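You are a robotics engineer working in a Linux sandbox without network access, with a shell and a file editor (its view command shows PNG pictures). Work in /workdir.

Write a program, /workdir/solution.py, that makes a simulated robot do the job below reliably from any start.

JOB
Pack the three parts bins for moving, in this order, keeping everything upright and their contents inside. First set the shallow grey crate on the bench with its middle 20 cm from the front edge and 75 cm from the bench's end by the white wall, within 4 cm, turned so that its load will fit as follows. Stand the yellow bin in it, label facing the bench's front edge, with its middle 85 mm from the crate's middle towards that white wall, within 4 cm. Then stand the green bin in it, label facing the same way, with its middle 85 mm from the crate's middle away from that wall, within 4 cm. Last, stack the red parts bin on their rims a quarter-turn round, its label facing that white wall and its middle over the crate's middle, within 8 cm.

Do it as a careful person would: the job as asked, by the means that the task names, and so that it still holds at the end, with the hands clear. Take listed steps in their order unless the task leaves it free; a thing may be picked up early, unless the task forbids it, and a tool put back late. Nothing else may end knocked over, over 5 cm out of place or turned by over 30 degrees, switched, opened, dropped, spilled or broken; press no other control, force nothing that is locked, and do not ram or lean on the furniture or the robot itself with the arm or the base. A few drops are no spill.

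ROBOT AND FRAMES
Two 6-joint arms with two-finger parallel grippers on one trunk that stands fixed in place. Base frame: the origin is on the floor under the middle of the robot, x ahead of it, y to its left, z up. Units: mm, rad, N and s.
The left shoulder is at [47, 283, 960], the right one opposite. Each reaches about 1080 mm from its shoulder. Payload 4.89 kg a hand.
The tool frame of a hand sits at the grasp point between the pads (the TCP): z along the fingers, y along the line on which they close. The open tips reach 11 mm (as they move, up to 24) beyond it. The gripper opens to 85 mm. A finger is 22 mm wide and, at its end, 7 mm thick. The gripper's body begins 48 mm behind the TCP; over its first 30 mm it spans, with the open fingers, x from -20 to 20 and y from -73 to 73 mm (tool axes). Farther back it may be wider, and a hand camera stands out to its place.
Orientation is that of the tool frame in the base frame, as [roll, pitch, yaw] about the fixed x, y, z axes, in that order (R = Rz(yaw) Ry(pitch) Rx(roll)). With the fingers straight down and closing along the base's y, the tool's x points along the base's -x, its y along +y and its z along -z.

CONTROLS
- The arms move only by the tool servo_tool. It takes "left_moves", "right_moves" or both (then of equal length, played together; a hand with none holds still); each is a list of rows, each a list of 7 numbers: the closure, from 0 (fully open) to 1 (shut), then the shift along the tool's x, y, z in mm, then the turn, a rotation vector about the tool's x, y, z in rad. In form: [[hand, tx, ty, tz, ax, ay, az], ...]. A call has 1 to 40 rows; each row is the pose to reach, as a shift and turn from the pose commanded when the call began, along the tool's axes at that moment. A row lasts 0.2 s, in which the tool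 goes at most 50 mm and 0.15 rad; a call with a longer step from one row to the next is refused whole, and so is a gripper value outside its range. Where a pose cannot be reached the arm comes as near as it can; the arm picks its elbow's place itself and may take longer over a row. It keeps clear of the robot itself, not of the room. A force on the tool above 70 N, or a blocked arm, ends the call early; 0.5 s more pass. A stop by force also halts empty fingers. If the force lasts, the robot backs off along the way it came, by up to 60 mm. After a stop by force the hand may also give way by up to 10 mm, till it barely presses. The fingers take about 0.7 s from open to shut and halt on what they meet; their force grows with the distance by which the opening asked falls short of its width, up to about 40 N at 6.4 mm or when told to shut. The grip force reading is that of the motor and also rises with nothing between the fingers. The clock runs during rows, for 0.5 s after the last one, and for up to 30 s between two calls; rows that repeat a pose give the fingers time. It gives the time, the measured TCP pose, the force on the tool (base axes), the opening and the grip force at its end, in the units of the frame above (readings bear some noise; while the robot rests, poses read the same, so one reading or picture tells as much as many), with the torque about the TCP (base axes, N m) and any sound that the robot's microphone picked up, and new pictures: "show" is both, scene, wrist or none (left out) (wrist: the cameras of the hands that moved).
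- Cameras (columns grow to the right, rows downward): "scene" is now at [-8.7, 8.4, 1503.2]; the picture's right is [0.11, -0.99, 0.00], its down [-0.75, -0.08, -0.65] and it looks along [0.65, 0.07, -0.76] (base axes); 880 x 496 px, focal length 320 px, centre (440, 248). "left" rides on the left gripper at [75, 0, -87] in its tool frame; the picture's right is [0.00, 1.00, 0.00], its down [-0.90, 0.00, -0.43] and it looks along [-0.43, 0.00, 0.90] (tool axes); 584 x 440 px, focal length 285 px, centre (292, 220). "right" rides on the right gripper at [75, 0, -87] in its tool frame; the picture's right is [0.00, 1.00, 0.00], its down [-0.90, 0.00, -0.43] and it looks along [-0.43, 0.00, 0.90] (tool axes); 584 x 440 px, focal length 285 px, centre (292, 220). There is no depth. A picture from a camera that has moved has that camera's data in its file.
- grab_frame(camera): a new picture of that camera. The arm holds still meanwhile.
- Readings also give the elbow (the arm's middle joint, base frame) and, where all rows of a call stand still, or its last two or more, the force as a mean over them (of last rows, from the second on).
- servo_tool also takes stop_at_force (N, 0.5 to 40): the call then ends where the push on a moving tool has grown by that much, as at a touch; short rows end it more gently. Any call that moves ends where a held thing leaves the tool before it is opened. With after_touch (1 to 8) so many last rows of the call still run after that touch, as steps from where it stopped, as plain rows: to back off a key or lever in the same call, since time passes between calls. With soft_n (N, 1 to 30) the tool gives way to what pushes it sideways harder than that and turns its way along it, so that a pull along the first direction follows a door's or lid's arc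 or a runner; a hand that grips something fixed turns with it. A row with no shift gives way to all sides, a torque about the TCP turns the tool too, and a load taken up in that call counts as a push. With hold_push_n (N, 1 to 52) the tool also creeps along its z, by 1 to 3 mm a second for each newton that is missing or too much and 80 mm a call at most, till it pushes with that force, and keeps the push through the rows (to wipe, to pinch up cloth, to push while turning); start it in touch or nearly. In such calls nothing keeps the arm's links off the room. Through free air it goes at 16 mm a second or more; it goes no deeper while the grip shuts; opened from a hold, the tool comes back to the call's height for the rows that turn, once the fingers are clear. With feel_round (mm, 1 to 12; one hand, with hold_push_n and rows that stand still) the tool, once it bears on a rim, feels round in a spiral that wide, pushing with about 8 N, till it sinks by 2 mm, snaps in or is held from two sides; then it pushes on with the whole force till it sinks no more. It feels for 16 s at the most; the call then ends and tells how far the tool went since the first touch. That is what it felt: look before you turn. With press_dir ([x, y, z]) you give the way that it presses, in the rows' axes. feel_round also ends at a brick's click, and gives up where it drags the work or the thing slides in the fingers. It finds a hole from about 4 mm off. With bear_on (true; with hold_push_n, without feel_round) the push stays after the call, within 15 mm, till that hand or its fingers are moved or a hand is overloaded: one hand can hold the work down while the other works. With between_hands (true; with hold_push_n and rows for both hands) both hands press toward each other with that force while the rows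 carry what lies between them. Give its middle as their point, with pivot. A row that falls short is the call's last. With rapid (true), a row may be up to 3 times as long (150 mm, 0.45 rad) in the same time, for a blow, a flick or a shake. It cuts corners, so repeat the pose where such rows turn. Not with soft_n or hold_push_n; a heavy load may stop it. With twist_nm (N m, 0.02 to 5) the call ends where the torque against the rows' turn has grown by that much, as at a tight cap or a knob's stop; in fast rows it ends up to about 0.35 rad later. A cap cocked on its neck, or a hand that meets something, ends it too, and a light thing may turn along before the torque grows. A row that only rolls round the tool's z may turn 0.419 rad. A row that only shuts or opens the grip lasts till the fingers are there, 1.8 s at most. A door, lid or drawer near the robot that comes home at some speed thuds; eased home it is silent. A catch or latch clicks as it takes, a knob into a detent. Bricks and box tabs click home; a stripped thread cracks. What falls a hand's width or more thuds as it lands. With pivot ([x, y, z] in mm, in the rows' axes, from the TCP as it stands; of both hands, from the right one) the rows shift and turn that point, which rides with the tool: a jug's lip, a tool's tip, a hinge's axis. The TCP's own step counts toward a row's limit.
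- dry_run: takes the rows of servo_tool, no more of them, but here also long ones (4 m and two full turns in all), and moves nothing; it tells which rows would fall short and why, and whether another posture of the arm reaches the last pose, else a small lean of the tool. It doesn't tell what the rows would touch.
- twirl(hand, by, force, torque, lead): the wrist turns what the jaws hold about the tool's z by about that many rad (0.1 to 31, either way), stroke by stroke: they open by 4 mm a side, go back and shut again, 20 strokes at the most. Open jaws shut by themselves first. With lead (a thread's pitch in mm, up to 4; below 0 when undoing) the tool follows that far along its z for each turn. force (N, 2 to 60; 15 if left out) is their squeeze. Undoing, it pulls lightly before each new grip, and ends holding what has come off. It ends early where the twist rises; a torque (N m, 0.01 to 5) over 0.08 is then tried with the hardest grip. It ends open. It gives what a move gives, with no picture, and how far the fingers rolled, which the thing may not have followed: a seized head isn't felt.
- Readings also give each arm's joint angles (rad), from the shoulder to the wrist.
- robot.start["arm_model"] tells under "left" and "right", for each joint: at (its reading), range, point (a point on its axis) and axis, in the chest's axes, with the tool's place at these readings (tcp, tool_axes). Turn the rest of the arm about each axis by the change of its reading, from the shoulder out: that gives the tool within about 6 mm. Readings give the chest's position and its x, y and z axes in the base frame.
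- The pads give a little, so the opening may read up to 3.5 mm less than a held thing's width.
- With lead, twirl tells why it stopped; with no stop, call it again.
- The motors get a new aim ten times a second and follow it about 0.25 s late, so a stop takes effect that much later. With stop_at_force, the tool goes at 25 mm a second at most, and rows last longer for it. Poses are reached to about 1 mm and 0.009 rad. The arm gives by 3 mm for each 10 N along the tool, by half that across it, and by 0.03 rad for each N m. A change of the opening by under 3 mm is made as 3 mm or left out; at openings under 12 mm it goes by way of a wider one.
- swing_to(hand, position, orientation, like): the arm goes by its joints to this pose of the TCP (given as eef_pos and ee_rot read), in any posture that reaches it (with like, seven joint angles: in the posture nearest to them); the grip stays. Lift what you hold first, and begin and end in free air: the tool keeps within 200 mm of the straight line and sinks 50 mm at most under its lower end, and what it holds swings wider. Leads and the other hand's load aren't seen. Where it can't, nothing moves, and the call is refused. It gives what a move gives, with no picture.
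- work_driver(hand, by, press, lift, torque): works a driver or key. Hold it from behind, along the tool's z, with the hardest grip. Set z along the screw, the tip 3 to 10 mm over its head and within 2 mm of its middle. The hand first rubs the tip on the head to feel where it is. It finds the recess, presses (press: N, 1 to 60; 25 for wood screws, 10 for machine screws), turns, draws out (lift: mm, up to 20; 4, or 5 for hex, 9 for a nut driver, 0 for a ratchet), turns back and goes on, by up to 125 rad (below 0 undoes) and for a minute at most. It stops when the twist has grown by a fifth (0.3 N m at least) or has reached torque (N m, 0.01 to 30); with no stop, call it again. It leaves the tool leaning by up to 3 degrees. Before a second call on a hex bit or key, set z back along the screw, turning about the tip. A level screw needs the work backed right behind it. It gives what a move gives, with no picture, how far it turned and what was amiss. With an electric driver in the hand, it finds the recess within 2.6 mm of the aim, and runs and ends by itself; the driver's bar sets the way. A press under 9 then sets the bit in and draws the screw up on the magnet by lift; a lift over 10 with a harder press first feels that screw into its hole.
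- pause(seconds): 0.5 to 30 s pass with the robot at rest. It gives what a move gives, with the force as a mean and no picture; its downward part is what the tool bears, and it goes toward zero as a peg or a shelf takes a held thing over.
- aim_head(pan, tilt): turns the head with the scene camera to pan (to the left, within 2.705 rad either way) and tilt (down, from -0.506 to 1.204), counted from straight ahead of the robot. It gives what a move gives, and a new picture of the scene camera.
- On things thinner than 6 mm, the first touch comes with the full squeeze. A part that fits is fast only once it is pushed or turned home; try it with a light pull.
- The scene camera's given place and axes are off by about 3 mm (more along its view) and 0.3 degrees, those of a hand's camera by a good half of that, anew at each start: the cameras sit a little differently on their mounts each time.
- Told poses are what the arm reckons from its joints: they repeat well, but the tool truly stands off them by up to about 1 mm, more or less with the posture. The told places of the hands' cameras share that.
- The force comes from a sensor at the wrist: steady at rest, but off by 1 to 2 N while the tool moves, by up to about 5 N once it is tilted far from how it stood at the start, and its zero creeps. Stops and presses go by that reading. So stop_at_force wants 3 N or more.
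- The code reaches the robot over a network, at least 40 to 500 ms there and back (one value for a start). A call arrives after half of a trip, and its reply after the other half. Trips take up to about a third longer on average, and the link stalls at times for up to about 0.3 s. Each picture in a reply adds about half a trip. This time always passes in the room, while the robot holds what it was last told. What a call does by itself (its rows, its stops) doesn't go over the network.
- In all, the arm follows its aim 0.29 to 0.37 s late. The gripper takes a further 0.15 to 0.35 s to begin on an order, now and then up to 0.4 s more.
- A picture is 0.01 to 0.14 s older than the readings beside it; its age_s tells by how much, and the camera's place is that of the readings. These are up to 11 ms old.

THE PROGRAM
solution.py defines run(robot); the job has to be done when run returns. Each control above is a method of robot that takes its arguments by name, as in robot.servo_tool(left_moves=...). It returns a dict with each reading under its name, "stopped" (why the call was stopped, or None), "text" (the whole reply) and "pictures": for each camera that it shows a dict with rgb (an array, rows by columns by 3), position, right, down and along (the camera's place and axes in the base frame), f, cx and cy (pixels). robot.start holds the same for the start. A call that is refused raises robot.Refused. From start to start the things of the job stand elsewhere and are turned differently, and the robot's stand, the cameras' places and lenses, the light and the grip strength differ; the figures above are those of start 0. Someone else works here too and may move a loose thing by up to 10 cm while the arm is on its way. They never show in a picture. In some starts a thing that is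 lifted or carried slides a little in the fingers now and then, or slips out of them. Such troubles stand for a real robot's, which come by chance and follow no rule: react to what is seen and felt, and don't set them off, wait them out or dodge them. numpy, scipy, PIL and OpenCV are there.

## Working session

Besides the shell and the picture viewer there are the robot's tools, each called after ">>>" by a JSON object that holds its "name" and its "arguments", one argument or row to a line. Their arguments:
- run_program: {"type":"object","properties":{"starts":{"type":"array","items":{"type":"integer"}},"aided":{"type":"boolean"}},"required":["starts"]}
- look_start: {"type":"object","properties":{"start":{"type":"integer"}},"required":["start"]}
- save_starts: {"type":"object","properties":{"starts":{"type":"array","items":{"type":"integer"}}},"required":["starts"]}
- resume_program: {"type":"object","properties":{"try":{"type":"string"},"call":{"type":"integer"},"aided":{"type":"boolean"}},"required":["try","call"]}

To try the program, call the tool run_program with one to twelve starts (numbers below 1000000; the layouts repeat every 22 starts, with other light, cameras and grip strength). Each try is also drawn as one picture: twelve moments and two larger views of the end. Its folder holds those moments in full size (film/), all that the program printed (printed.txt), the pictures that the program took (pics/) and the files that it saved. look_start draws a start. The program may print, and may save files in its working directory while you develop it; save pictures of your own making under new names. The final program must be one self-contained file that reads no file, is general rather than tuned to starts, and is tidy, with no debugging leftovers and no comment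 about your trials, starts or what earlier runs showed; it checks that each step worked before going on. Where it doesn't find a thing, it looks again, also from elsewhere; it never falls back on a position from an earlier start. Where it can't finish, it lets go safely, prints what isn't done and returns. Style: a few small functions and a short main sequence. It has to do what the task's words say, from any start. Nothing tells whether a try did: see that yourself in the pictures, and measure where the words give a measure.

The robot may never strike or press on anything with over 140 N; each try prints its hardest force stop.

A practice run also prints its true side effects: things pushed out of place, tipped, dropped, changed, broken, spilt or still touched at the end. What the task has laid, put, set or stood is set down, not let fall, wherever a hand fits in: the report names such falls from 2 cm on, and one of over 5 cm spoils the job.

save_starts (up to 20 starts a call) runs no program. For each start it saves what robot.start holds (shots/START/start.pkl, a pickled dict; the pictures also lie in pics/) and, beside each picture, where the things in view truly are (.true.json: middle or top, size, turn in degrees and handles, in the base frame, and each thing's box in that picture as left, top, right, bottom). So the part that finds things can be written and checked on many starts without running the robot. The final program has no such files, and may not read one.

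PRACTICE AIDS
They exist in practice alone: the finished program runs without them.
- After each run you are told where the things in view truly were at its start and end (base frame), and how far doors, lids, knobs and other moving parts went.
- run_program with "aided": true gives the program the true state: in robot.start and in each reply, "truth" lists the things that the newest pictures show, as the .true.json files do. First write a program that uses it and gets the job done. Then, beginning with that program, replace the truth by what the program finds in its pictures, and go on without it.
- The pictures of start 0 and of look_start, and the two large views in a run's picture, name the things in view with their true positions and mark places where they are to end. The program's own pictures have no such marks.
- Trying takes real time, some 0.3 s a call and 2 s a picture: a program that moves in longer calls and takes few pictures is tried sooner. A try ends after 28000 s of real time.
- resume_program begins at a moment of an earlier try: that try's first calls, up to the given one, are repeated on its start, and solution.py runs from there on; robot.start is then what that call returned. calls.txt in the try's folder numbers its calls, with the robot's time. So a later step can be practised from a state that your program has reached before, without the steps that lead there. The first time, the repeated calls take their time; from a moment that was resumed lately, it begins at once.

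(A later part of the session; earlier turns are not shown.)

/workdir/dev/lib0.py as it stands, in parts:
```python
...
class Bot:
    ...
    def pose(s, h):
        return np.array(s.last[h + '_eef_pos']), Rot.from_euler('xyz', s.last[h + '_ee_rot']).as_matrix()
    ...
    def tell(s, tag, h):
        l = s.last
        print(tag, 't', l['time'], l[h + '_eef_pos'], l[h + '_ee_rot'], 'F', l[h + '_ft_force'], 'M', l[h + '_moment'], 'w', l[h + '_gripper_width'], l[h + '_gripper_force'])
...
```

View /workdir/view/a.png

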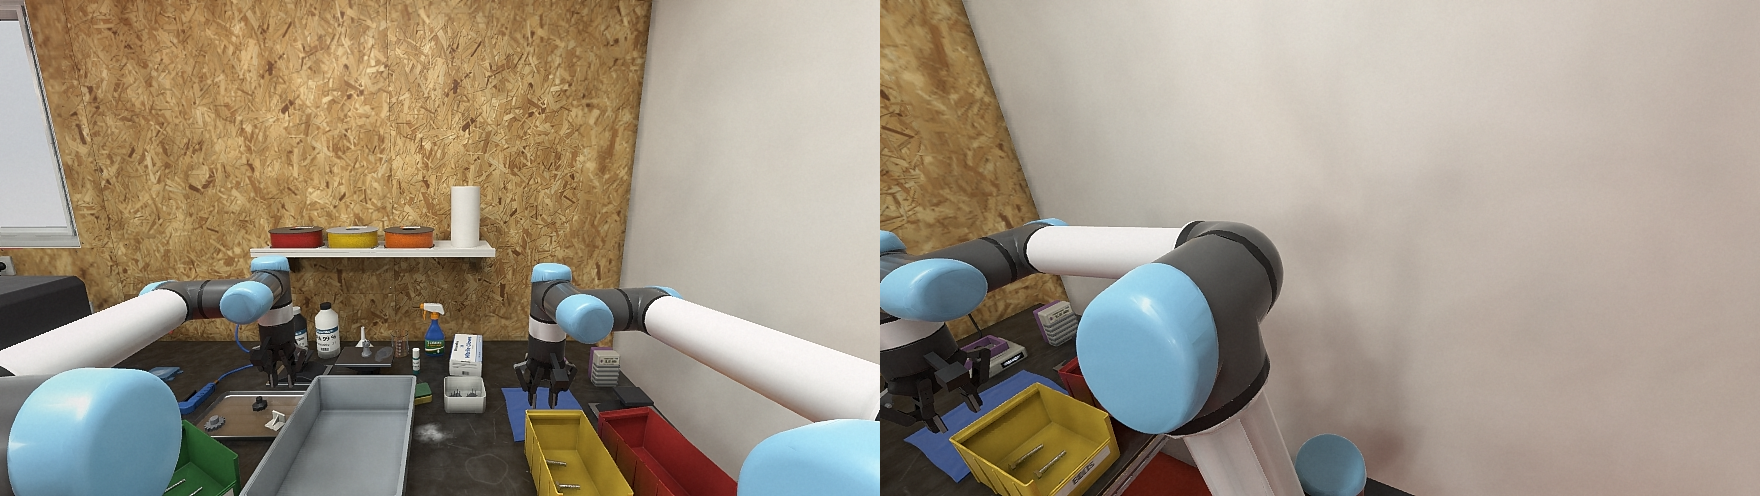

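View /workdir/view/b.png

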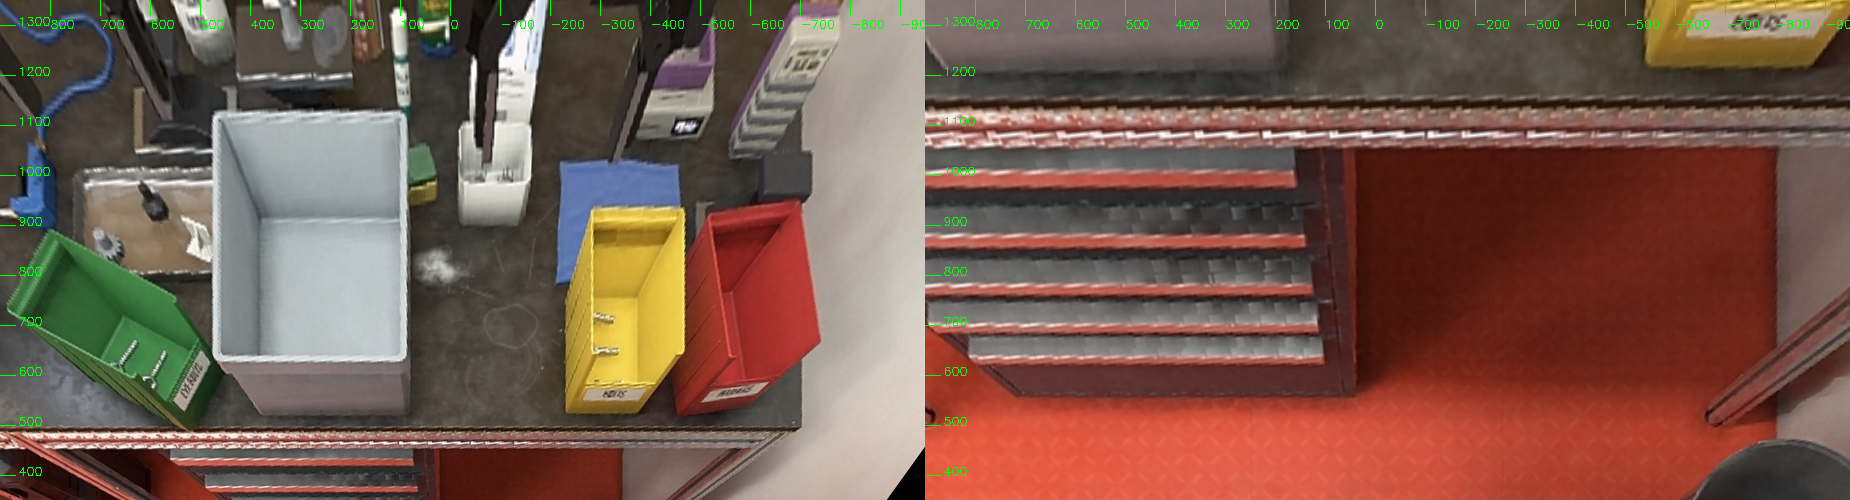

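```bash
cd /workdir/dev; cat > util.py <<'EOF'
import json, pickle, cv2, numpy as np
def load(f):
    c=json.load(open(f+'.json'))
    for k in ('position','right','down','along'): c[k]=np.array(c[k])
    c['rgb']=cv2.imread(f+'.png')[...,::-1].copy()
    return c
def start(s): return pickle.load(open(f'/workdir/shots/{s}/start.pkl','rb'))
def truth(s):
    t=json.load(open(f'/workdir/shots/{s}/pics/000_scene.true.json'))['things']
    b=[x for x in t if x['name']=='parts bin']; c=[x for x in t if x['name']=='shallow crate'][0]
    o={n:np.array([*x['centre'][:2],np.radians(x['yaw']-90)]) for n,x in zip(('yellow','green','red'),b)}
    o['crate']=np.array([*c['centre'][:2],np.radians(c['yaw']-90)])
    o['bench']=np.array([c['centre'][0]-215,c['centre'][1]-930,0])
    return o
def proj(c,P):
    P=np.asarray(P,float)-c['position']; d=P@c['along']
    return np.stack([c['cx']+c['f']*(P@c['right'])/d,c['cy']+c['f']*(P@c['down'])/d],-1)
def put(pose,P,z=850):
    c,s=np.cos(pose[2]),np.sin(pose[2]); P=np.asarray(P,float)
    return np.stack([pose[0]+c*P[...,0]-s*P[...,1],pose[1]+s*P[...,0]+c*P[...,1],z+P[...,2]],-1)
EOF
python3 -c "
from util import *
def wire(c,pose,lines,k=3):
    im=cv2.resize(c['rgb'],None,fx=k,fy=k,interpolation=cv2.INTER_CUBIC)
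    for L in lines:
        p=proj(c,put(pose,L))*k-.5
        cv2.polylines(im,[np.round(p*16).astype('i4')],False,(0,255,255),1,cv2.LINE_AA,4)
    allp=proj(c,put(pose,np.vstack(lines)))*k
    m=(allp.min(0)+allp.max(0))/2
    return cv2.getRectSubPix(im,(600,700),tuple(m))
a,b,h,fh=117.5,75,125,65
B=[[(a,b,h),(-a,b,h),(-a,-b,h),(a,-b,h),(a,-b,0),(-a,-b,0),(-a,b,0),(a,b,0),(a,b,h)],[(a,b,fh),(a,-b,fh)],[(a,b,0),(a,-b,0)],[(-a,b,0),(-a,b,h)],[(-a,-b,0),(-a,-b,h)]]
t=truth(0);R='/workdir/runs/003_start0/pics/'
o=[wire(load(R+'001_right'),t['yellow'],B,3),wire(load(R+'001_left'),t['green'],B,2),wire(load(R+'001_right'),t['red'],B,2)]
o+=[wire(start(2)['pictures']['scene'],truth(2)['yellow'],B,5),wire(start(12)['pictures']['scene'],truth(12)['yellow'],B,5)]
a,b,h=202,157,122
C=[[(a,b,h),(-a,b,h),(-a,-b,h),(a,-b,h),(a,b,h)],[(a-11,b-11,h),(-a+11,b-11,h),(-a+11,-b+11,h),(a-11,-b+11,h),(a-11,b-11,h)],[(a-15,b-15,8),(-a+15,b-15,8),(-a+15,-b+15,8),(a-15,-b+15,8),(a-15,b-15,8)]]
o+=[wire(start(0)['pictures']['left'],t['crate'],C,3)]
cv2.imwrite('../view/a.png',np.vstack([np.hstack(o[:3]),np.hstack(o[3:])])[...,::-1])
"
```

```text
(no output)
```

View /workdir/view/a.png

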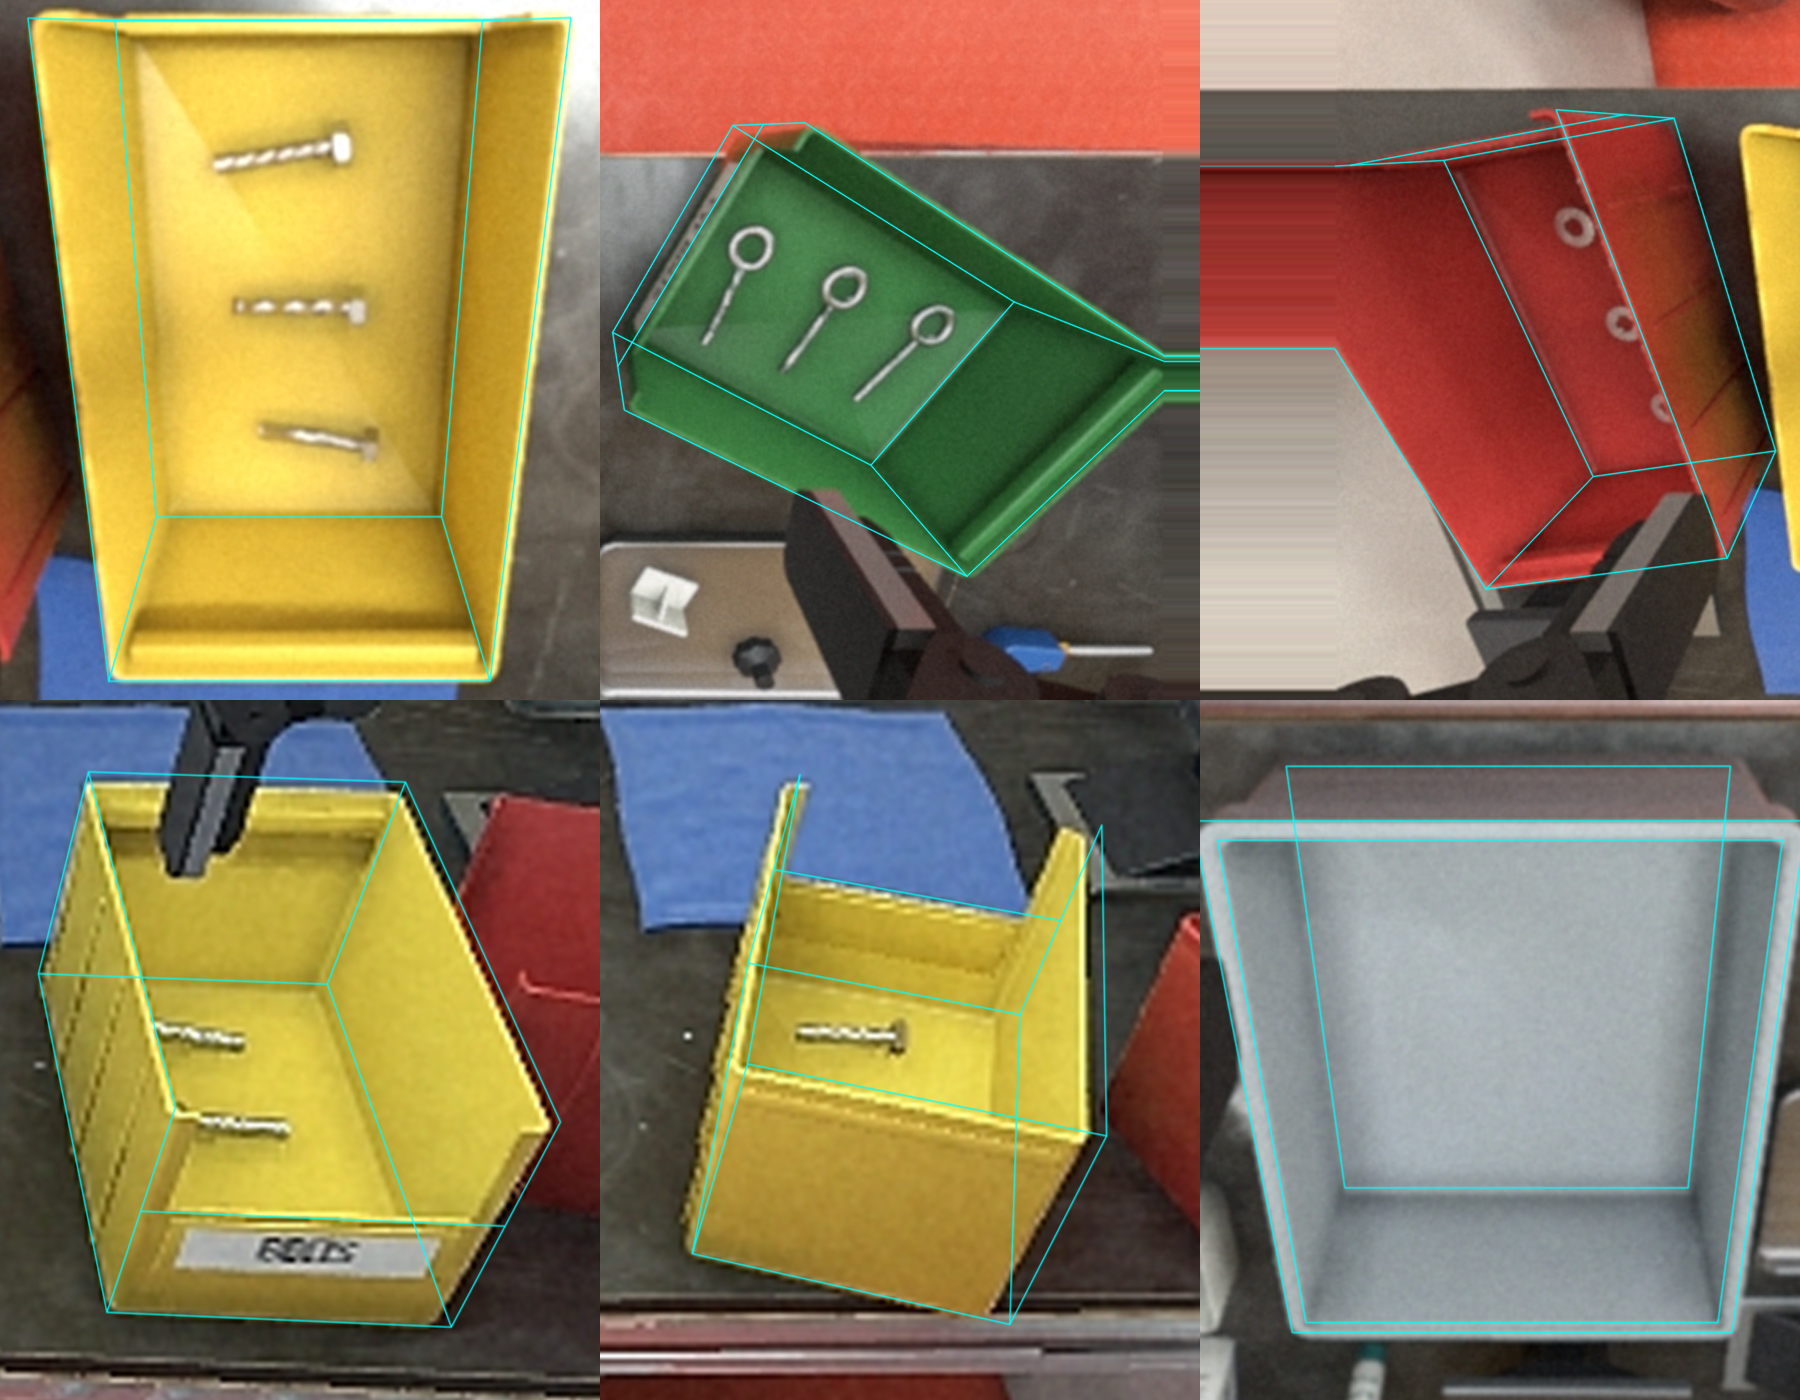

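```bash
cd /workdir/dev; python3 -c "
from util import *
a,b,h=100,60,110
box=[(x,y,z) for x in(-a,a) for y in(-b,b) for z in (10,h)]
res={}
for s in range(40):
    d=start(s);t=truth(s)
    for cam,c in d['pictures'].items():
        hsv=cv2.cvtColor(cv2.GaussianBlur(c['rgb'],(3,3),0).astype('f4')/255,cv2.COLOR_RGB2HSV); hsv[...,0]=(hsv[...,0]+60)%360-60
        for n in ('yellow','green','red','floor','crate'):
            if n=='floor':
                if cam=='scene': P=[(450,0,0),(450,-500,0),(550,-500,0),(550,0,0)]
                else: P=[(300,-400,0),(300,400,0),(500,400,0),(500,-400,0)]
            elif n=='crate': P=put(t[n],[(x,y,122) for x in (-195,195) for y in (-150,150)])
            else: P=put(t[n],box)
            m=np.zeros(hsv.shape[:2],'u1'); cv2.fillConvexPoly(m,cv2.convexHull(proj(c,P).astype('i4')),1)
            if cam!='scene': m[260:]=0
            px=hsv[m>0]
            if n!='crate': px=px[px[:,1]>.3]
            if len(px)>1500: res.setdefault((n,cam=='scene'),[]).append(np.percentile(px,[10,50,90],axis=0).T)
np.set_printoptions(precision=2,suppress=True)
for k,v in sorted(res.items()):
    v=np.array(v); print(k,len(v))
    for i,n in enumerate('HSV'): print('   ',n,'min',v[:,i].min(0),'med',np.median(v[:,i],0),'max',v[:,i].max(0))
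ims=[]
for s in (1,8,9,11,13,14,26,33,34):
    d=start(s); ims.append(np.hstack([d['pictures']['right']['rgb'],d['pictures']['left']['rgb']]))
g=np.vstack([np.hstack(ims[3*i:3*i+3]) for i in range(3)])
cv2.imwrite('../view/a.png',cv2.resize(g,None,fx=.55,fy=.55,interpolation=cv2.INTER_AREA)[...,::-1])
"
```

```text
('crate', False) 68
    H min [-60.     0.    46.15] med [188.29 193.33 198.32] max [208.7  211.11 270.  ]
    S min [0.01 0.01 0.02] med [0.1  0.11 0.13] max [0.26 0.28 0.3 ]
    V min [0.32 0.55 0.59] med [0.46 0.71 0.78] max [0.82 0.99 1.  ]
('crate', True) 40
    H min [30.   34.29 42.86] med [186.33 192.   198.36] max [210.   212.5  214.62]
    S min [0.01 0.02 0.04] med [0.08 0.09 0.12] max [0.19 0.21 0.23]
    V min [0.21 0.57 0.64] med [0.49 0.69 0.78] max [0.64 0.84 0.96]
('floor', False) 80
    H min [4.21 5.05 5.86] med [7.1  7.79 8.38] max [ 9.42  9.93 11.01]
    S min [0.53 0.56 0.61] med [0.6  0.64 0.7 ] max [0.68 0.72 0.78]
    V min [0.45 0.55 0.63] med [0.65 0.77 0.85] max [0.89 0.99 1.  ]
('floor', True) 30
    H min [6.11 6.67 7.35] med [7.73 8.31 8.84] max [ 9.72 10.06 10.49]
    S min [0.64 0.67 0.69] med [0.69 0.72 0.75] max [0.75 0.77 0.81]
    V min [0.33 0.4  0.47] med [0.55 0.63 0.73] max [0.88 0.95 1.  ]
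('green', False) 37
    H min [ 44.62  98.18 115.91] med [112.65 127.27 129.23] max [129.37 132.86 135.56]
    S min [0.37 0.46 0.48] med [0.44 0.51 0.57] max [0.48 0.56 0.61]
    V min [0.17 0.26 0.3 ] med [0.25 0.37 0.51] max [0.35 0.49 0.63]
('green', True) 40
    H min [ 76.12 103.2  114.67] med [108.78 124.76 127.17] max [130.77 133.71 200.  ]
    S min [0.38 0.44 0.5 ] med [0.44 0.51 0.56] max [0.5  0.56 0.61]
    V min [0.16 0.24 0.36] med [0.25 0.34 0.46] max [0.37 0.46 0.65]
('red', False) 33
    H min [-3.24 -2.07  1.2 ] med [1.75 2.88 5.85] max [11.93 50.07 51.97]
    S min [0.52 0.65 0.67] med [0.66 0.72 0.75] max [0.76 0.78 0.8 ]
    V min [0.31 0.36 0.41] med [0.42 0.53 0.63] max [0.62 0.86 0.94]
('red', True) 40
    H min [-0.65  0.    1.4 ] med [1.39 2.39 5.8 ] max [ 3.69  4.71 50.32]
    S min [0.54 0.67 0.7 ] med [0.66 0.73 0.75] max [0.74 0.78 0.81]
    V min [0.32 0.45 0.56] med [0.4  0.53 0.63] max [0.56 0.74 0.84]
('yellow', False) 46
    H min [40.   41.67 43.03] med [45.65 48.05 49.52] max [56.67 57.89 60.  ]
    S min [0.5  0.59 0.62] med [0.61 0.69 0.72] max [0.75 0.76 0.78]
    V min [0.43 0.49 0.53] med [0.6  0.73 0.82] max [0.88 1.   1.  ]
('yellow', True) 40
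    H min [34.29 41.01 42.25] med [43.9  47.7  49.24] max [ 49.57  52.5  217.02]
    S min [0.42 0.65 0.7 ] med [0.63 0.7  0.74] max [0.73 0.76 0.8 ]
    V min [0.53 0.68 0.77] med [0.61 0.75 0.87] max [0.81 0.95 1.  ]
```

View /workdir/view/a.png

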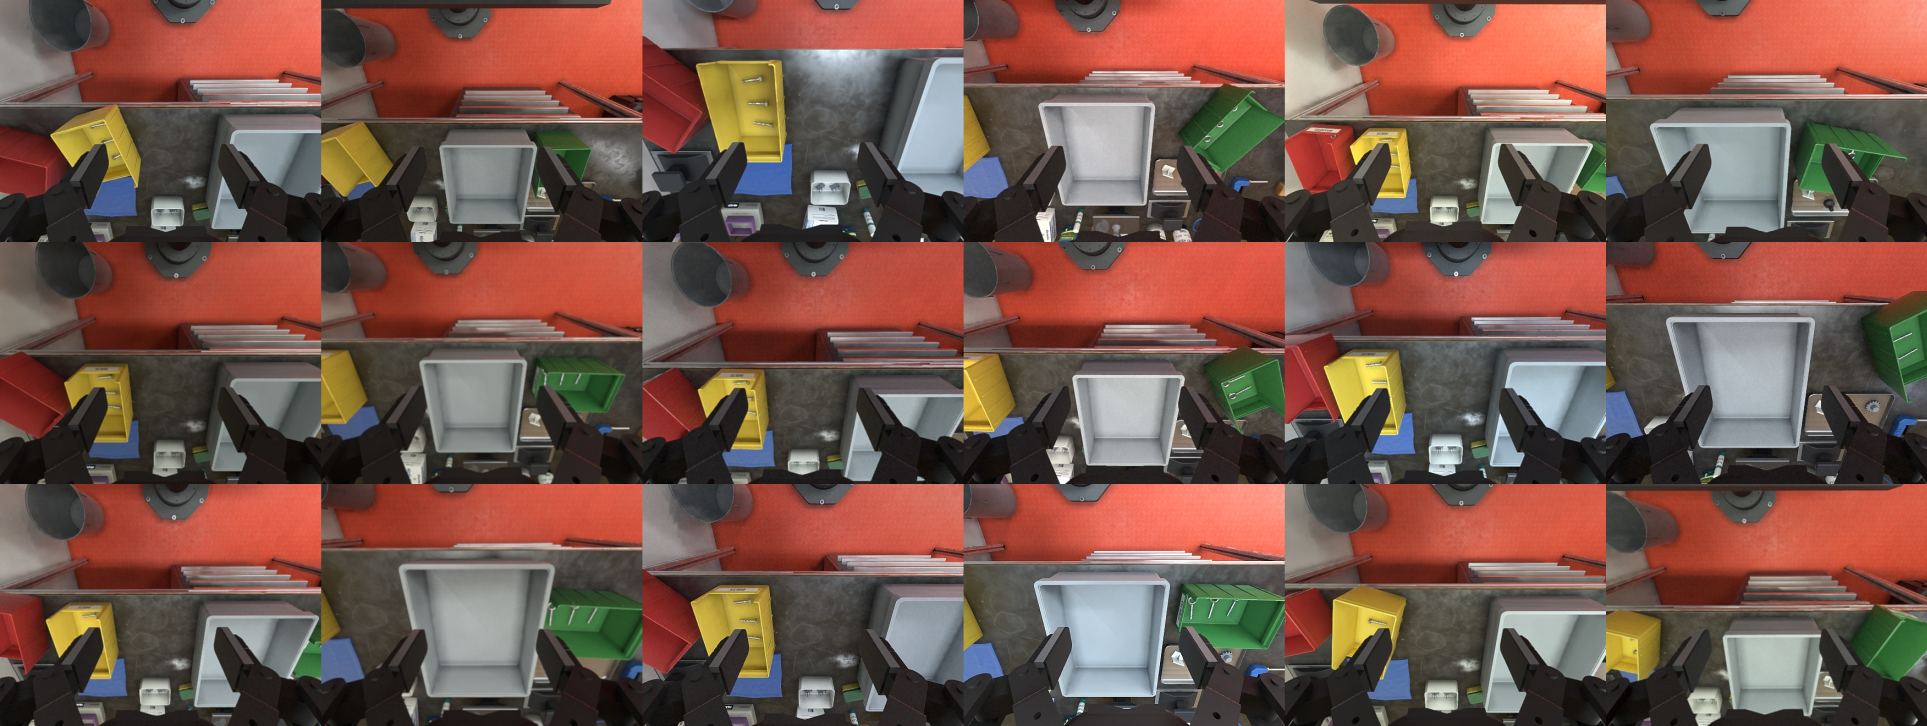

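```bash
cd /workdir/dev; cat > see.py <<'EOF'
"""Pack three parts bins into a shallow crate.

Lengths are in mm and angles in rad, in the base frame.  A pose is the array
[x, y, z, yaw]: the middle of a thing's underside and the way its long axis
points (a bin's label end).  The bench's pose is its front corner by the white
wall, with yaw pointing away from the front edge.
"""
import itertools
import math

import cv2
import numpy as np
from scipy.spatial.transform import Rotation

BENCH_Z = 850.
BIN = np.array([117.5, 75., 125.])      # half length, half width, height
CRATE = np.array([202., 157., 122.])
BIN_WALL, CRATE_RIM, CRATE_FLOOR = 3., 11., 8.
HUES = {'yellow': (36, 70, .45), 'green': (75, 165, .3), 'red': (-15, 25, .5)}   # hue range, least saturation
FINGER_ROW = 245                        # the fingers show below this row of a hand camera's picture


# ---------------------------------------------------------------- geometry

def wrap(angle, period=2 * math.pi):
    return (angle + period / 2) % period - period / 2


def turned(yaw):
    return Rotation.from_euler('z', yaw).as_matrix()


def compose(pose, local):
    """The pose that lies at `local` in the axes of `pose`."""
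    return np.append(pose[:3] + turned(pose[3]) @ local[:3], pose[3] + local[3])


def relative(pose, other):
    """`other` in the axes of `pose`."""
    return np.append((other[:3] - pose[:3]) @ turned(pose[3]), wrap(other[3] - pose[3]))


def rectangle(x0, x1, y0, y1, z):
    return np.array([[x0, y0, z], [x1, y0, z], [x1, y1, z], [x0, y1, z]], float)


def upright(x0, y0, x1, y1, z0, z1):
    return np.array([[x0, y0, z0], [x1, y1, z0], [x1, y1, z1], [x0, y0, z1]], float)


# ---------------------------------------------------------------- seeing

def project(view, points):
    rays = points - view['position']
    scale = view['f'] / np.maximum(rays @ view['along'], 1.)
    return np.stack([view['cx'] - .5 + scale * (rays @ view['right']),
                     view['cy'] - .5 + scale * (rays @ view['down'])], -1)


def bench_points(view):
    """Where the ray of each pixel meets the level of the bench top."""
    rows, cols = np.indices(view['rgb'].shape[:2]) + .5
    rays = (view['along'] * view['f'] + (cols[..., None] - view['cx']) * view['right']
            + (rows[..., None] - view['cy']) * view['down'])
    return view['position'] + rays * (BENCH_Z - view['position'][2]) / np.minimum(rays[..., 2:], -1)


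def hsv(view):
    hue, saturation, value = cv2.split(cv2.cvtColor(
        cv2.GaussianBlur(view['rgb'], (0, 0), .7).astype(np.float32) / 255, cv2.COLOR_RGB2HSV))
    return wrap(hue, 360), saturation, value


def colour_masks(view):
    hue, saturation, value = hsv(view)
    return {colour: (hue > low) & (hue < high) & (saturation > least) & (value > .1)
            for colour, (low, high, least) in HUES.items()}


def bench_evidence(view):
    """Positive on the dark worktop, negative on the pale wall and on the red floor and its reflections."""
    hue, saturation, value = hsv(view)
    red = (hue > -15) & (hue < 25) & (saturation > .35)
    pale = np.clip((value - .4) * 10, -1, 1)
    return np.where(red, -1, np.where(saturation < .35, -pale, 0))


def crate_evidence(view):
    """Positive along bright grey ridges, such as the crate's rim."""
    light = np.log(cv2.GaussianBlur(view['rgb'].min(-1).astype(np.float32), (0, 0), 1) + 20)
    down, right = np.gradient(light)
    size = np.hypot(down, right) + .03
    return -np.gradient(down / size, axis=0) - np.gradient(right / size, axis=1)


def bin_evidence(view, colour, bench):
    """Positive on the bin's colour, negative elsewhere, and nought where a pixel can't tell."""
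    masks = colour_masks(view)
    evidence = np.where(masks[colour], 1., np.where(sum(masks.values()), -.3, -1.))
    if view['name'] != 'scene':
        evidence[FINGER_ROW:] = np.maximum(evidence[FINGER_ROW:], 0)
    depth = (bench_points(view) - bench[:3]) @ turned(bench[3])[:, 0]
    evidence[(depth < 15) & masks['red']] = 0
    return evidence


def bench_faces(eye):
    return [(rectangle(-25, 700, -25, 1500, 0), -1), (rectangle(0, 700, 0, 1500, 0), 1),
            (rectangle(25, 700, 25, 1500, 0), 0)]


def crate_faces(eye):
    a, b, h = CRATE
    return [(rectangle(-a, a, -b, b, h), 1),
            (rectangle(CRATE_RIM - a, a - CRATE_RIM, CRATE_RIM - b, b - CRATE_RIM, h), 0)]


def bin_faces(eye):
    """The walls of an open-fronted bin, less the label where the eye can see it."""
    a, b, h = BIN - [1, 1, 0]
    faces = [rectangle(-a, a, -b, b, 0), upright(-a, -b, -a, b, 0, h), upright(a, -b, a, b, 0, 65)]
    faces += [upright(*ends, 0, h) for y in (-b, b) for ends in ((-a, y, a, y), (a, y, a, .82 * y))]
    return [(face, 1) for face in faces] + [(upright(a, -54, a, 54, 32, 56), -1)] * int(eye[0] > a)


def paint(canvas, polygons):
    for corners, value in polygons:
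        cv2.fillConvexPoly(canvas, np.round(np.clip(corners, -2e4, 2e4) * 16).astype(np.int32), value, shift=4)
    return canvas


def agreement(faces, pose, sights):
    """The sum of the evidence under a thing that is drawn at this pose."""
    axes, total = turned(pose[3]), 0.
    for view, evidence in sights:
        drawn = [(project(view, pose[:3] + face @ axes.T), value)
                 for face, value in faces((view['position'] - pose[:3]) @ axes)]
        total += float(np.vdot(paint(np.zeros_like(evidence), drawn), evidence))
    return total


def climb(score, start, steps, rounds):
    """Pattern search for the greatest score; gives that score and its place."""
    best, top, steps = np.array(start, float), score(start), np.diag(steps)[np.flatnonzero(steps)]
    for _ in range(rounds):
        while True:
            value, trial = max(((score(best + step), best + step) for step in (*steps, *-steps)), key=lambda t: t[0])
            if value <= top:
                break
            best, top = trial, value
        steps = steps / 2
    return top, best


def sweep(faces, sights, height, yaws, cell=5.):
    """The best place of a flat outline over the whole workspace, for each yaw; best first."""
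    x, y = np.meshgrid(np.arange(100, 1200, cell), np.arange(-1300, 1300, cell))
    grid = np.stack([x, y, np.full_like(x, BENCH_Z + height)], -1)
    plan = sum(cv2.remap(evidence, project(view, grid).astype(np.float32), None, cv2.INTER_LINEAR)
               for view, evidence in sights)
    found = []
    for yaw in yaws:
        drawn = [((face @ turned(yaw).T)[:, :2] / cell, value) for face, value in faces]
        corners = np.vstack([corners for corners, _ in drawn])
        low, high = np.floor(corners.min(0)), np.ceil(corners.max(0))
        kernel = paint(np.zeros((high - low + 1).astype(int)[::-1], np.float32), [(c - low, v) for c, v in drawn])
        scores = cv2.filter2D(plan, -1, kernel, anchor=tuple((-low).astype(int).tolist()), borderType=cv2.BORDER_CONSTANT)
        scores[(x < 300) | (x > 950)] = -np.inf
        at = scores.argmax()
        found.append((scores.flat[at], np.array([x.flat[at], y.flat[at], BENCH_Z, yaw])))
    return [pose for _, pose in sorted(found, key=lambda t: -t[0])]


def sights_of(views, evidence, *args):
    return [(view, evidence(view, *args).astype(np.float32)) for view in views]


def find_bench(views):
    sights = sights_of(views, bench_evidence)
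    guess = sweep(bench_faces(None), sights, 0, np.radians(np.arange(-12, 13, 1)))[0]
    return climb(lambda pose: agreement(bench_faces, pose, sights), guess, [4, 4, 0, .008], 3)


def find_crate(views):
    sights = sights_of(views, crate_evidence)
    guess = sweep(crate_faces(None), sights, CRATE[2], np.radians(np.arange(0, 180, 2)))[0]
    return climb(lambda pose: agreement(crate_faces, pose, sights), guess, [4, 4, 0, .016], 4)


def find_bin(views, colour, bench):
    sights = sights_of(views, bin_evidence, colour, bench)
    opening = [(rectangle(-BIN[0], BIN[0], -BIN[1], BIN[1], 0), 1)]
    guesses = sweep(opening, sights, 90, np.radians(np.arange(0, 360, 30)))
    score = lambda pose: agreement(bin_faces, pose, sights)
    rough = sorted((climb(score, guess, [16, 16, 0, .16], 3) for guess in guesses), key=lambda t: -t[0])
    return [climb(score, pose, [4, 4, 0, .04], 4) for _, pose in rough]
EOF
cat > t_see.py <<'EOF'
import sys,time
from util import start,truth
from see import *
np.set_printoptions(precision=1,suppress=True,linewidth=200)
for s in eval(sys.argv[1]):
    d=start(s);t=truth(s);t0=time.time()
    V=[dict(v,name=k) for k,v in d['pictures'].items()]
    def err(p,q,per=2*np.pi): return np.array([p[0]-q[0],p[1]-q[1],np.degrees(wrap(p[3]-q[2],per))])
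    sc,b=find_bench(V[:1]); out=f'{s} bench {err(b,t["bench"])} {sc:.0f}'
    sc,c=find_crate(V); out+=f' crate {err(c,t["crate"],np.pi)} {sc:.0f}'
    for n in HUES:
        r=find_bin(V,n,b); sc,p=max(r,key=lambda t:t[0]); s2=max([x for x,q in r if abs(wrap(q[3]-p[3]))>.5]+[0])
        out+=f' {n} {err(p,t[n])} {sc:.0f}/{sc-s2:.0f}'
    print(out,f'{time.time()-t0:.1f}s',flush=True)
EOF
python3 t_see.py 'range(6)'
```

```text
0 bench [-4.  0.  0.] 7432 crate [ 0.   2.  -0.1] 2202 yellow [-1.  -0.5 -0.3] 24480/3153 green [2.  5.  0.3] 16801/2700 red [-1.  -1.  -0.2] 20100/2278 3.5s
1 bench [-1.   5.  -0.2] 7908 crate [ 1.   2.5 -0.1] 1822 yellow [ 8.   4.  -1.3] 27920/479 green [7. 7. 1.] 11097/1990 red [ 4.   3.  -0.8] 19730/758 3.4s
2 bench [-7.  7.  0.] 10071 crate [-2.   0.   0.5] 1999 yellow [1.  0.5 0.8] 18072/1828 green [0.  3.  0.2] 22152/4279 red [-1.5  7.   1.6] 18404/779 3.4s
3 bench [-7.  4.  0.] 13075 crate [-2.   0.   0.2] 1631 yellow [ 0.  -0.5  0. ] 24300/3162 green [ 3.5  3.  -1. ] 29181/622 red [1. 2. 1.] 22902/2012 3.5s
4 bench [  5.  -12.    0.2] 5981 crate [-1.  -3.5  0. ] 2037 yellow [ 3.  -3.5  0. ] 20423/2351 green [ 4.  -2.  -1.8] 18845/1662 red [12.5 -9.5 -1.5] 15346/1268 3.3s
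5 bench [ 0.  -8.   0.3] 8857 crate [-0.5  0.   0. ] 1529 yellow [1.5 0.  0.8] 24249/3323 green [ 2.   0.  -0.3] 24037/3633 red [ 6.5 -2.5  0.5] 23156/200 3.3s
```

```bash
cd /workdir/dev; (OMP_NUM_THREADS=1 python3 t_see.py 'range(6,23)' > a.txt & OMP_NUM_THREADS=1 python3 t_see.py 'range(23,40)' > b.txt; wait); cat a.txt b.txt
```

```text
6 bench [  6. 480.   0.] 8874 crate [1.  1.  0.1] 2060 yellow [ 2.5 -3.5  0.1] 29013/2559 green [ 7.   1.5 -1. ] 19898/2963 red [ 9.  -4.5 -1.4] 13054/2814 3.5s
7 bench [-7.  11.  -0.1] 8481 crate [-3.  -1.  -0.1] 1953 yellow [-3.5  0.   0. ] 32812/3696 green [-1.   2.   0.1] 21032/3564 red [-1.  3.  0.] 17159/1565 3.5s
8 bench [  4. 474.   0.] 9392 crate [ 3.  -1.  -0.1] 1620 yellow [ 0.  -1.5  0. ] 33882/2052 green [ 6.   4.5 -0.2] 24888/536 red [ 4.  -5.  -0.9] 24162/94 3.5s
9 bench [-12.    7.   -0.9] 10776 crate [-2.  -1.5  0.1] 1848 yellow [-0.5  0.  -0.6] 15605/2687 green [ 4.   3.  -0.1] 22566/1076 red [1.  4.  0.8] 20268/2569 3.6s
10 bench [-18.  12.  -1.] 5929 crate [ 0.   0.  -0.2] 1721 yellow [-4.  -3.  -0.1] 17458/2274 green [1. 2. 1.] 30434/2755 red [17.  -6.5  0.6] 19153/682 3.5s
11 bench [3. 2. 0.] 7207 crate [0.  2.5 0.2] 1857 yellow [2.  3.  1.4] 25444/4126 green [ 3.   4.  -0.1] 19265/2695 red [ 4.5  4.  -0.4] 20735/151 3.7s
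12 bench [-5. 16.  0.] 6651 crate [-1.   2.  -0.2] 1085 yellow [2.  4.  0.9] 20164/3009 green [0.  5.5 0.1] 21304/937 red [3.5 5.5 0.9] 17062/1289 3.6s
13 bench [  9. 487.   0.] 5680 crate [-1.5 -1.  -0.1] 1676 yellow [0.  0.5 0.6] 22883/2208 green [15.5  9.  -0.3] 14270/1428 red [5.  1.  3.2] 16250/346 3.6s
14 bench [  0.  481.    0.2] 8279 crate [ 0.   0.  -0.1] 2235 yellow [ 0.  -0.5 -0.3] 21882/2604 green [3.5 4.5 0.8] 15612/205 red [18.  -1.   0.1] 18095/1048 3.5s
15 bench [-12.  -4.   0.] 8947 crate [-3.5 -2.   0.1] 1915 yellow [-2. -3.  0.] 18768/2728 green [1.  1.5 0.3] 23423/2520 red [1.  0.  0.3] 18826/390 3.5s
16 bench [10. -8.  0.] 10912 crate [18.   0.   0.2] 1347 yellow [18.  -3.  -0.6] 22376/2427 green [ 3.   4.5 -1.4] 29728/777 red [19.  -5.5  1. ] 22575/1591 3.4s
17 bench [ 3. -2.  0.] 8689 crate [ 3.  -1.5  0.3] 1691 yellow [3.  1.5 0.3] 17464/1813 green [9.  7.5 0.4] 29672/454 red [12.  -2.   0.3] 14646/2172 3.7s
18 bench [ 5.   0.  -0.1] 11210 crate [-3.   1.5 -0.5] 1247 yellow [ 3.5 -1.   0. ] 20941/2515 green [13.5 12.   0. ] 23564/1412 red [ 5.  -3.  -0.7] 23172/1183 3.4s
19 bench [-7.  6.  0.] 10169 crate [-2.  -1.   0.1] 2011 yellow [2.  0.5 0. ] 20063/2600 green [1.5 2.  0.9] 22687/472 red [5.  1.  0.2] 16968/842 3.5s
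20 bench [-10.   -1.   -0.5] 4908 crate [ 0.  -1.   0.2] 1300 yellow [ 0.  -0.5  1.4] 27439/3509 green [ 7.  -2.   2.1] 16829/976 red [ 4.  -1.   1.5] 20685/216 3.6s
21 bench [  6. 202.   0.] 6876 crate [ 0.  -1.   0.1] 1734 yellow [ 3.5 -3.   0.5] 24540/3145 green [5.5 2.5 0.9] 20242/1770 red [ 7.  -5.5 -0.8] 18206/737 3.4s
22 bench [-4.  5.  0.] 8559 crate [-1. -3.  0.] 1661 yellow [ 1.  -2.  -0.1] 27307/2185 green [ 2.5 -0.5 -1.4] 21578/3731 red [-1.   0.  -0.6] 18908/2127 3.4s
23 bench [ 0. -2.  0.] 11589 crate [0.  2.  0.2] 1953 yellow [5. 0. 0.] 23182/1615 green [6.  5.5 1.4] 15916/2845 red [ 6.5 -2.5 -3.1] 17076/852 3.5s
24 bench [3. 0. 0.] 11714 crate [-1.5 -1.   0. ] 1697 yellow [-0.5 -1.   0.4] 16330/2926 green [ 1.5 -2.   1.8] 22058/2551 red [ 5.  -0.5 -0.6] 18684/1426 3.3s
25 bench [ 1. -5.  0.] 9575 crate [0.  2.  0.2] 2181 yellow [ 0.5 -2.   0.1] 16498/1945 green [ 5.   8.  -0.9] 27677/652 red [ 7.  -4.5  0.8] 18445/1533 3.6s
26 bench [  6. -15.   0.] 7500 crate [ 1.  -2.  -0.2] 2175 yellow [ 3.5 -5.5  0. ] 16794/1952 green [ 6.5 12.  -1.9] 26131/838 red [ 18.  -13.   -0.6] 15456/1835 3.7s
27 bench [-12.   4.   0.] 9912 crate [-3.  1.  0.] 1473 yellow [-0.5  2.5  0.8] 20553/2515 green [-0.5  6.   0.3] 26453/3557 red [ 1.   1.  -0.2] 18763/214 3.8s
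28 bench [2.  3.  0.2] 6174 crate [ 0. -3.  0.] 1984 yellow [ 0.5 -2.   0.9] 19015/2718 green [ 4. -2. -1.] 23316/2504 red [ 6.  -3.  -0.6] 15148/2421 3.6s
29 bench [ -5. 488.   0.] 7371 crate [ 1.5 -1.  -0.1] 1720 yellow [-7.   1.5 -0.1] 25941/1818 green [ 2.   5.  -0.1] 28107/4283 red [-2.   2.5 -1.6] 18440/1189 3.9s
30 bench [-2.  0.  0.] 9316 crate [-1.   0.  -0.3] 1989 yellow [-1.  -1.   0.3] 22348/1648 green [ 1.5  6.5 -0.7] 25780/603 red [ 5.5  2.  -0.1] 19244/258 3.7s
31 bench [-2.  5.  0.] 7966 crate [-3.5  0.   0. ] 1667 yellow [-1.   1.   0.3] 24005/2055 green [ 1.   5.  -1.2] 13211/818 red [-1.   4.   1.2] 18108/1520 3.3s
32 bench [  0. 480.   0.] 4282 crate [-2. -1.  0.] 1539 yellow [ 2.5 -4.5  0.1] 17194/1891 green [-3.   2.   0.3] 29197/2411 red [19.5 -9.  -0.6] 18814/670 3.7s
33 bench [ 0.  -2.  -0.1] 10662 crate [0.  0.  0.1] 1899 yellow [ 0.  -1.  -0.2] 26338/3363 green [ 4.5  0.  -0.1] 27909/4041 red [ 3.  -2.5 -0.1] 22631/201 3.6s
34 bench [-10.   3.   0.] 4991 crate [-14.5  -0.5   0.1] 770 yellow [ 7.  -2.   0.6] 26600/3201 green [-2.  -8.   1.7] 18660/408 red [ 2.  -1.5 -2.3] 13187/1129 3.4s
35 bench [-15.  -5.  -1.] 8428 crate [ 2.  -0.5 -0.2] 1674 yellow [ 2.  -1.  -0.7] 23316/2885 green [12.  12.  -0.1] 18517/1153 red [ 3.  -6.  -1.7] 23021/1060 3.5s
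36 bench [-9.   0.  -0.2] 8477 crate [ 1.  -0.5  0.2] 1786 yellow [-0.5 -1.  -0.4] 16650/2194 green [29.  19.  -0.2] 15686/1378 red [27.   0.  -2.7] 17026/856 3.5s
37 bench [  0. -12.   0.] 7380 crate [ 1.  -0.5 -0.1] 2199 yellow [ 1.5 -3.  -0.4] 16513/2635 green [3.  4.  0.6] 25551/2514 red [ 2.5 -5.   0.1] 18617/413 3.6s
38 bench [-4.   3.  -0.2] 11214 crate [-0.5  0.5 -0.3] 1962 yellow [5.5 2.  0. ] 42326/2230 green [ 5.   5.  -0.6] 23797/235 red [2.  2.5 0.6] 13184/1785 3.4s
39 bench [ -5. -10.   0.] 5609 crate [ 0.  -1.5  0. ] 2044 yellow [ 0.  -3.   0.5] 16971/2582 green [3.5 1.5 0.7] 21610/436 red [  6.  -11.    0.5] 13009/1961 3.5s
```

```bash
cd /workdir/dev; python3 -c "
from util import start,truth
from see import *
rows=[]
for s in (36,13,6,21):
    v=dict(start(s)['pictures']['scene'],name='scene'); t=truth(s)
    m=colour_masks(v); e=bench_evidence(v)
    a=np.stack([m['red']|m['yellow'],m['green']|m['yellow'],m['red']*0],-1)*255
    b=np.repeat(((e+1)*127)[...,None],3,-1)
    y=int(project(v,np.array([t['crate'][0],0,900]))[1])
    rows.append(np.hstack([v['rgb'],a,b])[max(0,y-140):max(0,y-140)+300].astype('u1'))
cv2.imwrite('../view/a.png',cv2.resize(np.vstack(rows),None,fx=.75,fy=.75,interpolation=cv2.INTER_AREA)[...,::-1])
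"
```

```text
(no output)
```

View /workdir/view/a.png

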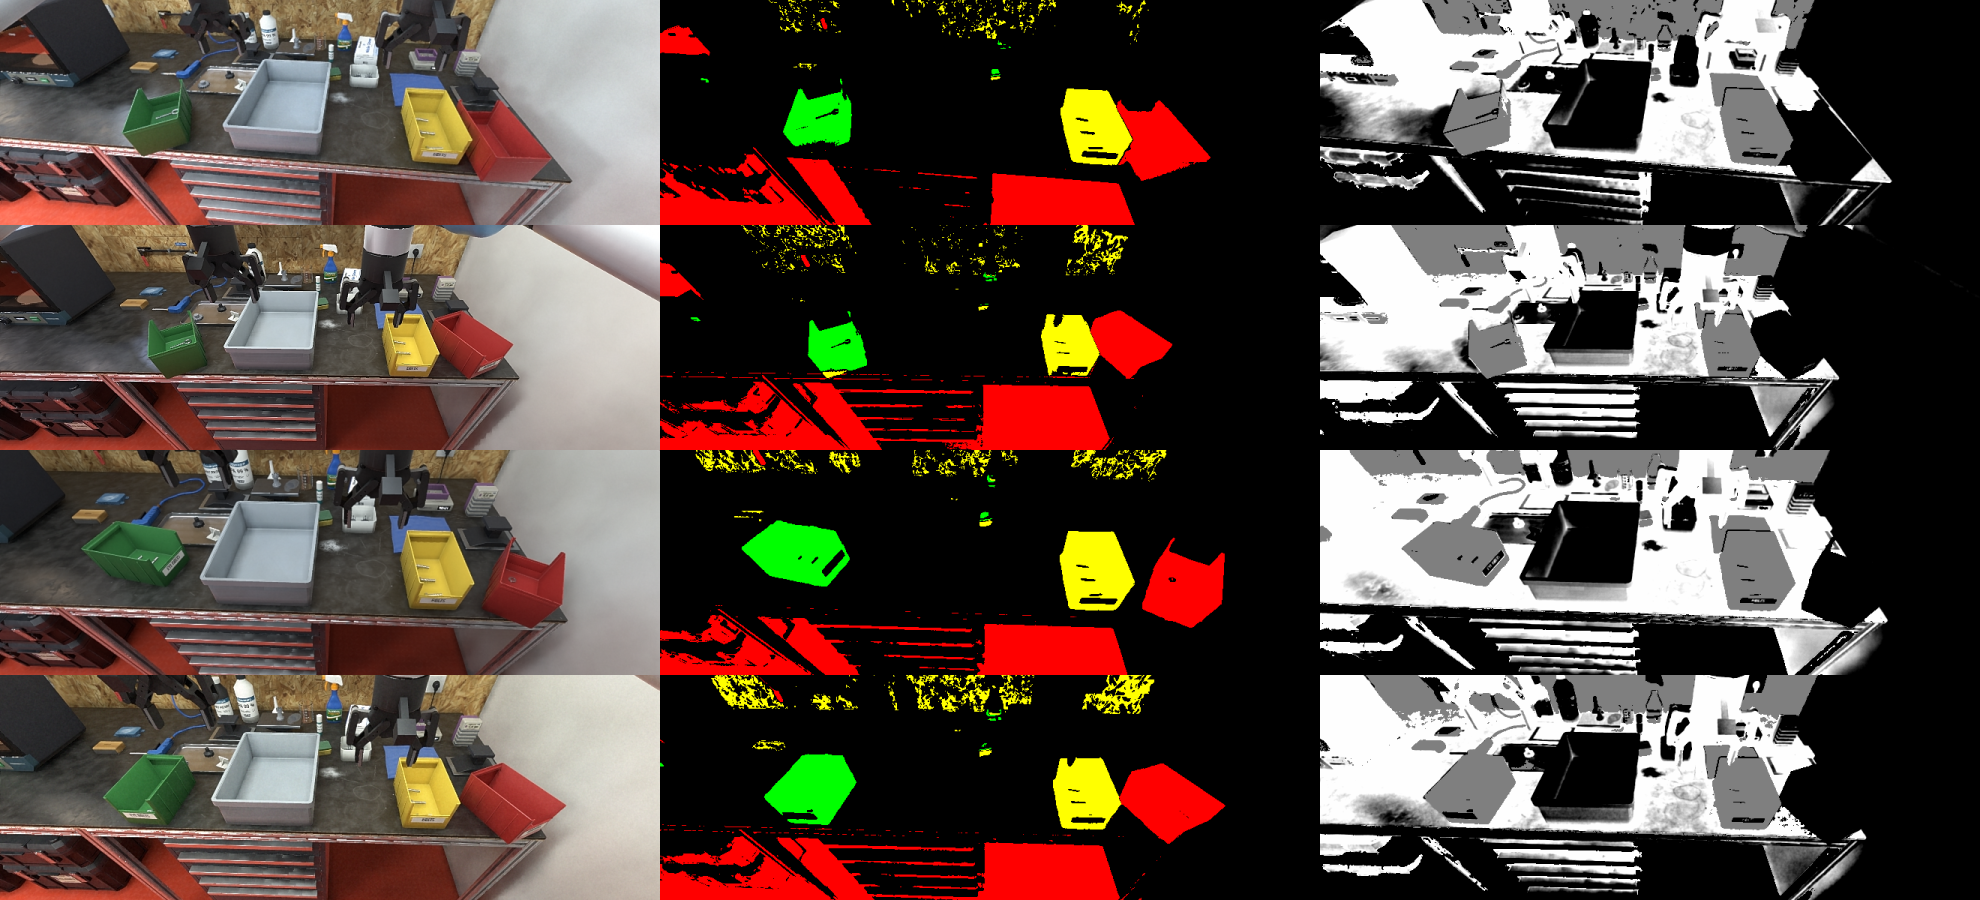

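```bash
cd /workdir/dev; cat >> util.py <<'EOF'
def overlay(see,view,ev,faces,pose,size=(300,260),k=2,at=None):
    axes=see.turned(pose[3])
    drawn=[(see.project(view,pose[:3]+f@axes.T),v) for f,v in faces((view['position']-pose[:3])@axes)]
    c=see.paint(np.zeros(ev.shape,'f4'),drawn)
    a=view['rgb'].copy(); b=np.repeat((np.clip(ev,-1,1)*127+127)[...,None],3,-1).astype('u1')
    e=cv2.morphologyEx((c>0).astype('u1'),cv2.MORPH_GRADIENT,np.ones((2,2),'u1'))>0
    a[e]=(0,255,255); b[e]=(255,0,255)
    m=see.project(view,pose[:3]+[0,0,60]); m=np.clip(m,np.array(size)/2,np.array(ev.shape[::-1])-np.array(size)/2)
    return np.vstack([cv2.getRectSubPix(x,size,tuple(map(float,m))) for x in (a,b)])
EOF
python3 -c "
from util import start,truth,overlay
import see
from see import *
rows=[]
for s in (36,16):
    V=[dict(v,name=k) for k,v in start(s)['pictures'].items()]; t=truth(s)
    b=np.array([*t['bench'][:2],850,0]); o=[]
    for n in ('green','red','yellow'):
        sc,p=max(find_bin(V,n,b),key=lambda t:t[0]); print(n,p,t[n])
        for v in (V[0],V[2] if n=='green' else V[1]):
            o.append(overlay(see,v,bin_evidence(v,n,b),bin_faces,p))
    rows.append(np.hstack(o))
cv2.imwrite('../view/a.png',np.vstack(rows)[...,::-1])
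"
```

```text
green [5.77e+02 6.87e+02 8.50e+02 5.20e-01] [5.48000000e+02 6.68000000e+02 5.23598776e-01]
red [ 5.69e+02 -4.83e+02  8.50e+02  5.00e-03] [ 5.42000000e+02 -4.83000000e+02  5.23598776e-02]
yellow [ 589.5        -301.          850.            3.13519143] [ 590.         -300.           -3.14159265]
green [ 5.660e+02  6.975e+02  8.500e+02 -4.600e-01] [ 5.63000000e+02  6.93000000e+02 -4.36332313e-01]
red [ 637.         -526.5         850.            3.21159265] [ 618.         -521.           -3.08923278]
yellow [ 5.77000000e+02 -3.06000000e+02  8.50000000e+02  5.85987756e-02] [ 5.59000000e+02 -3.03000000e+02  6.98131701e-02]
```

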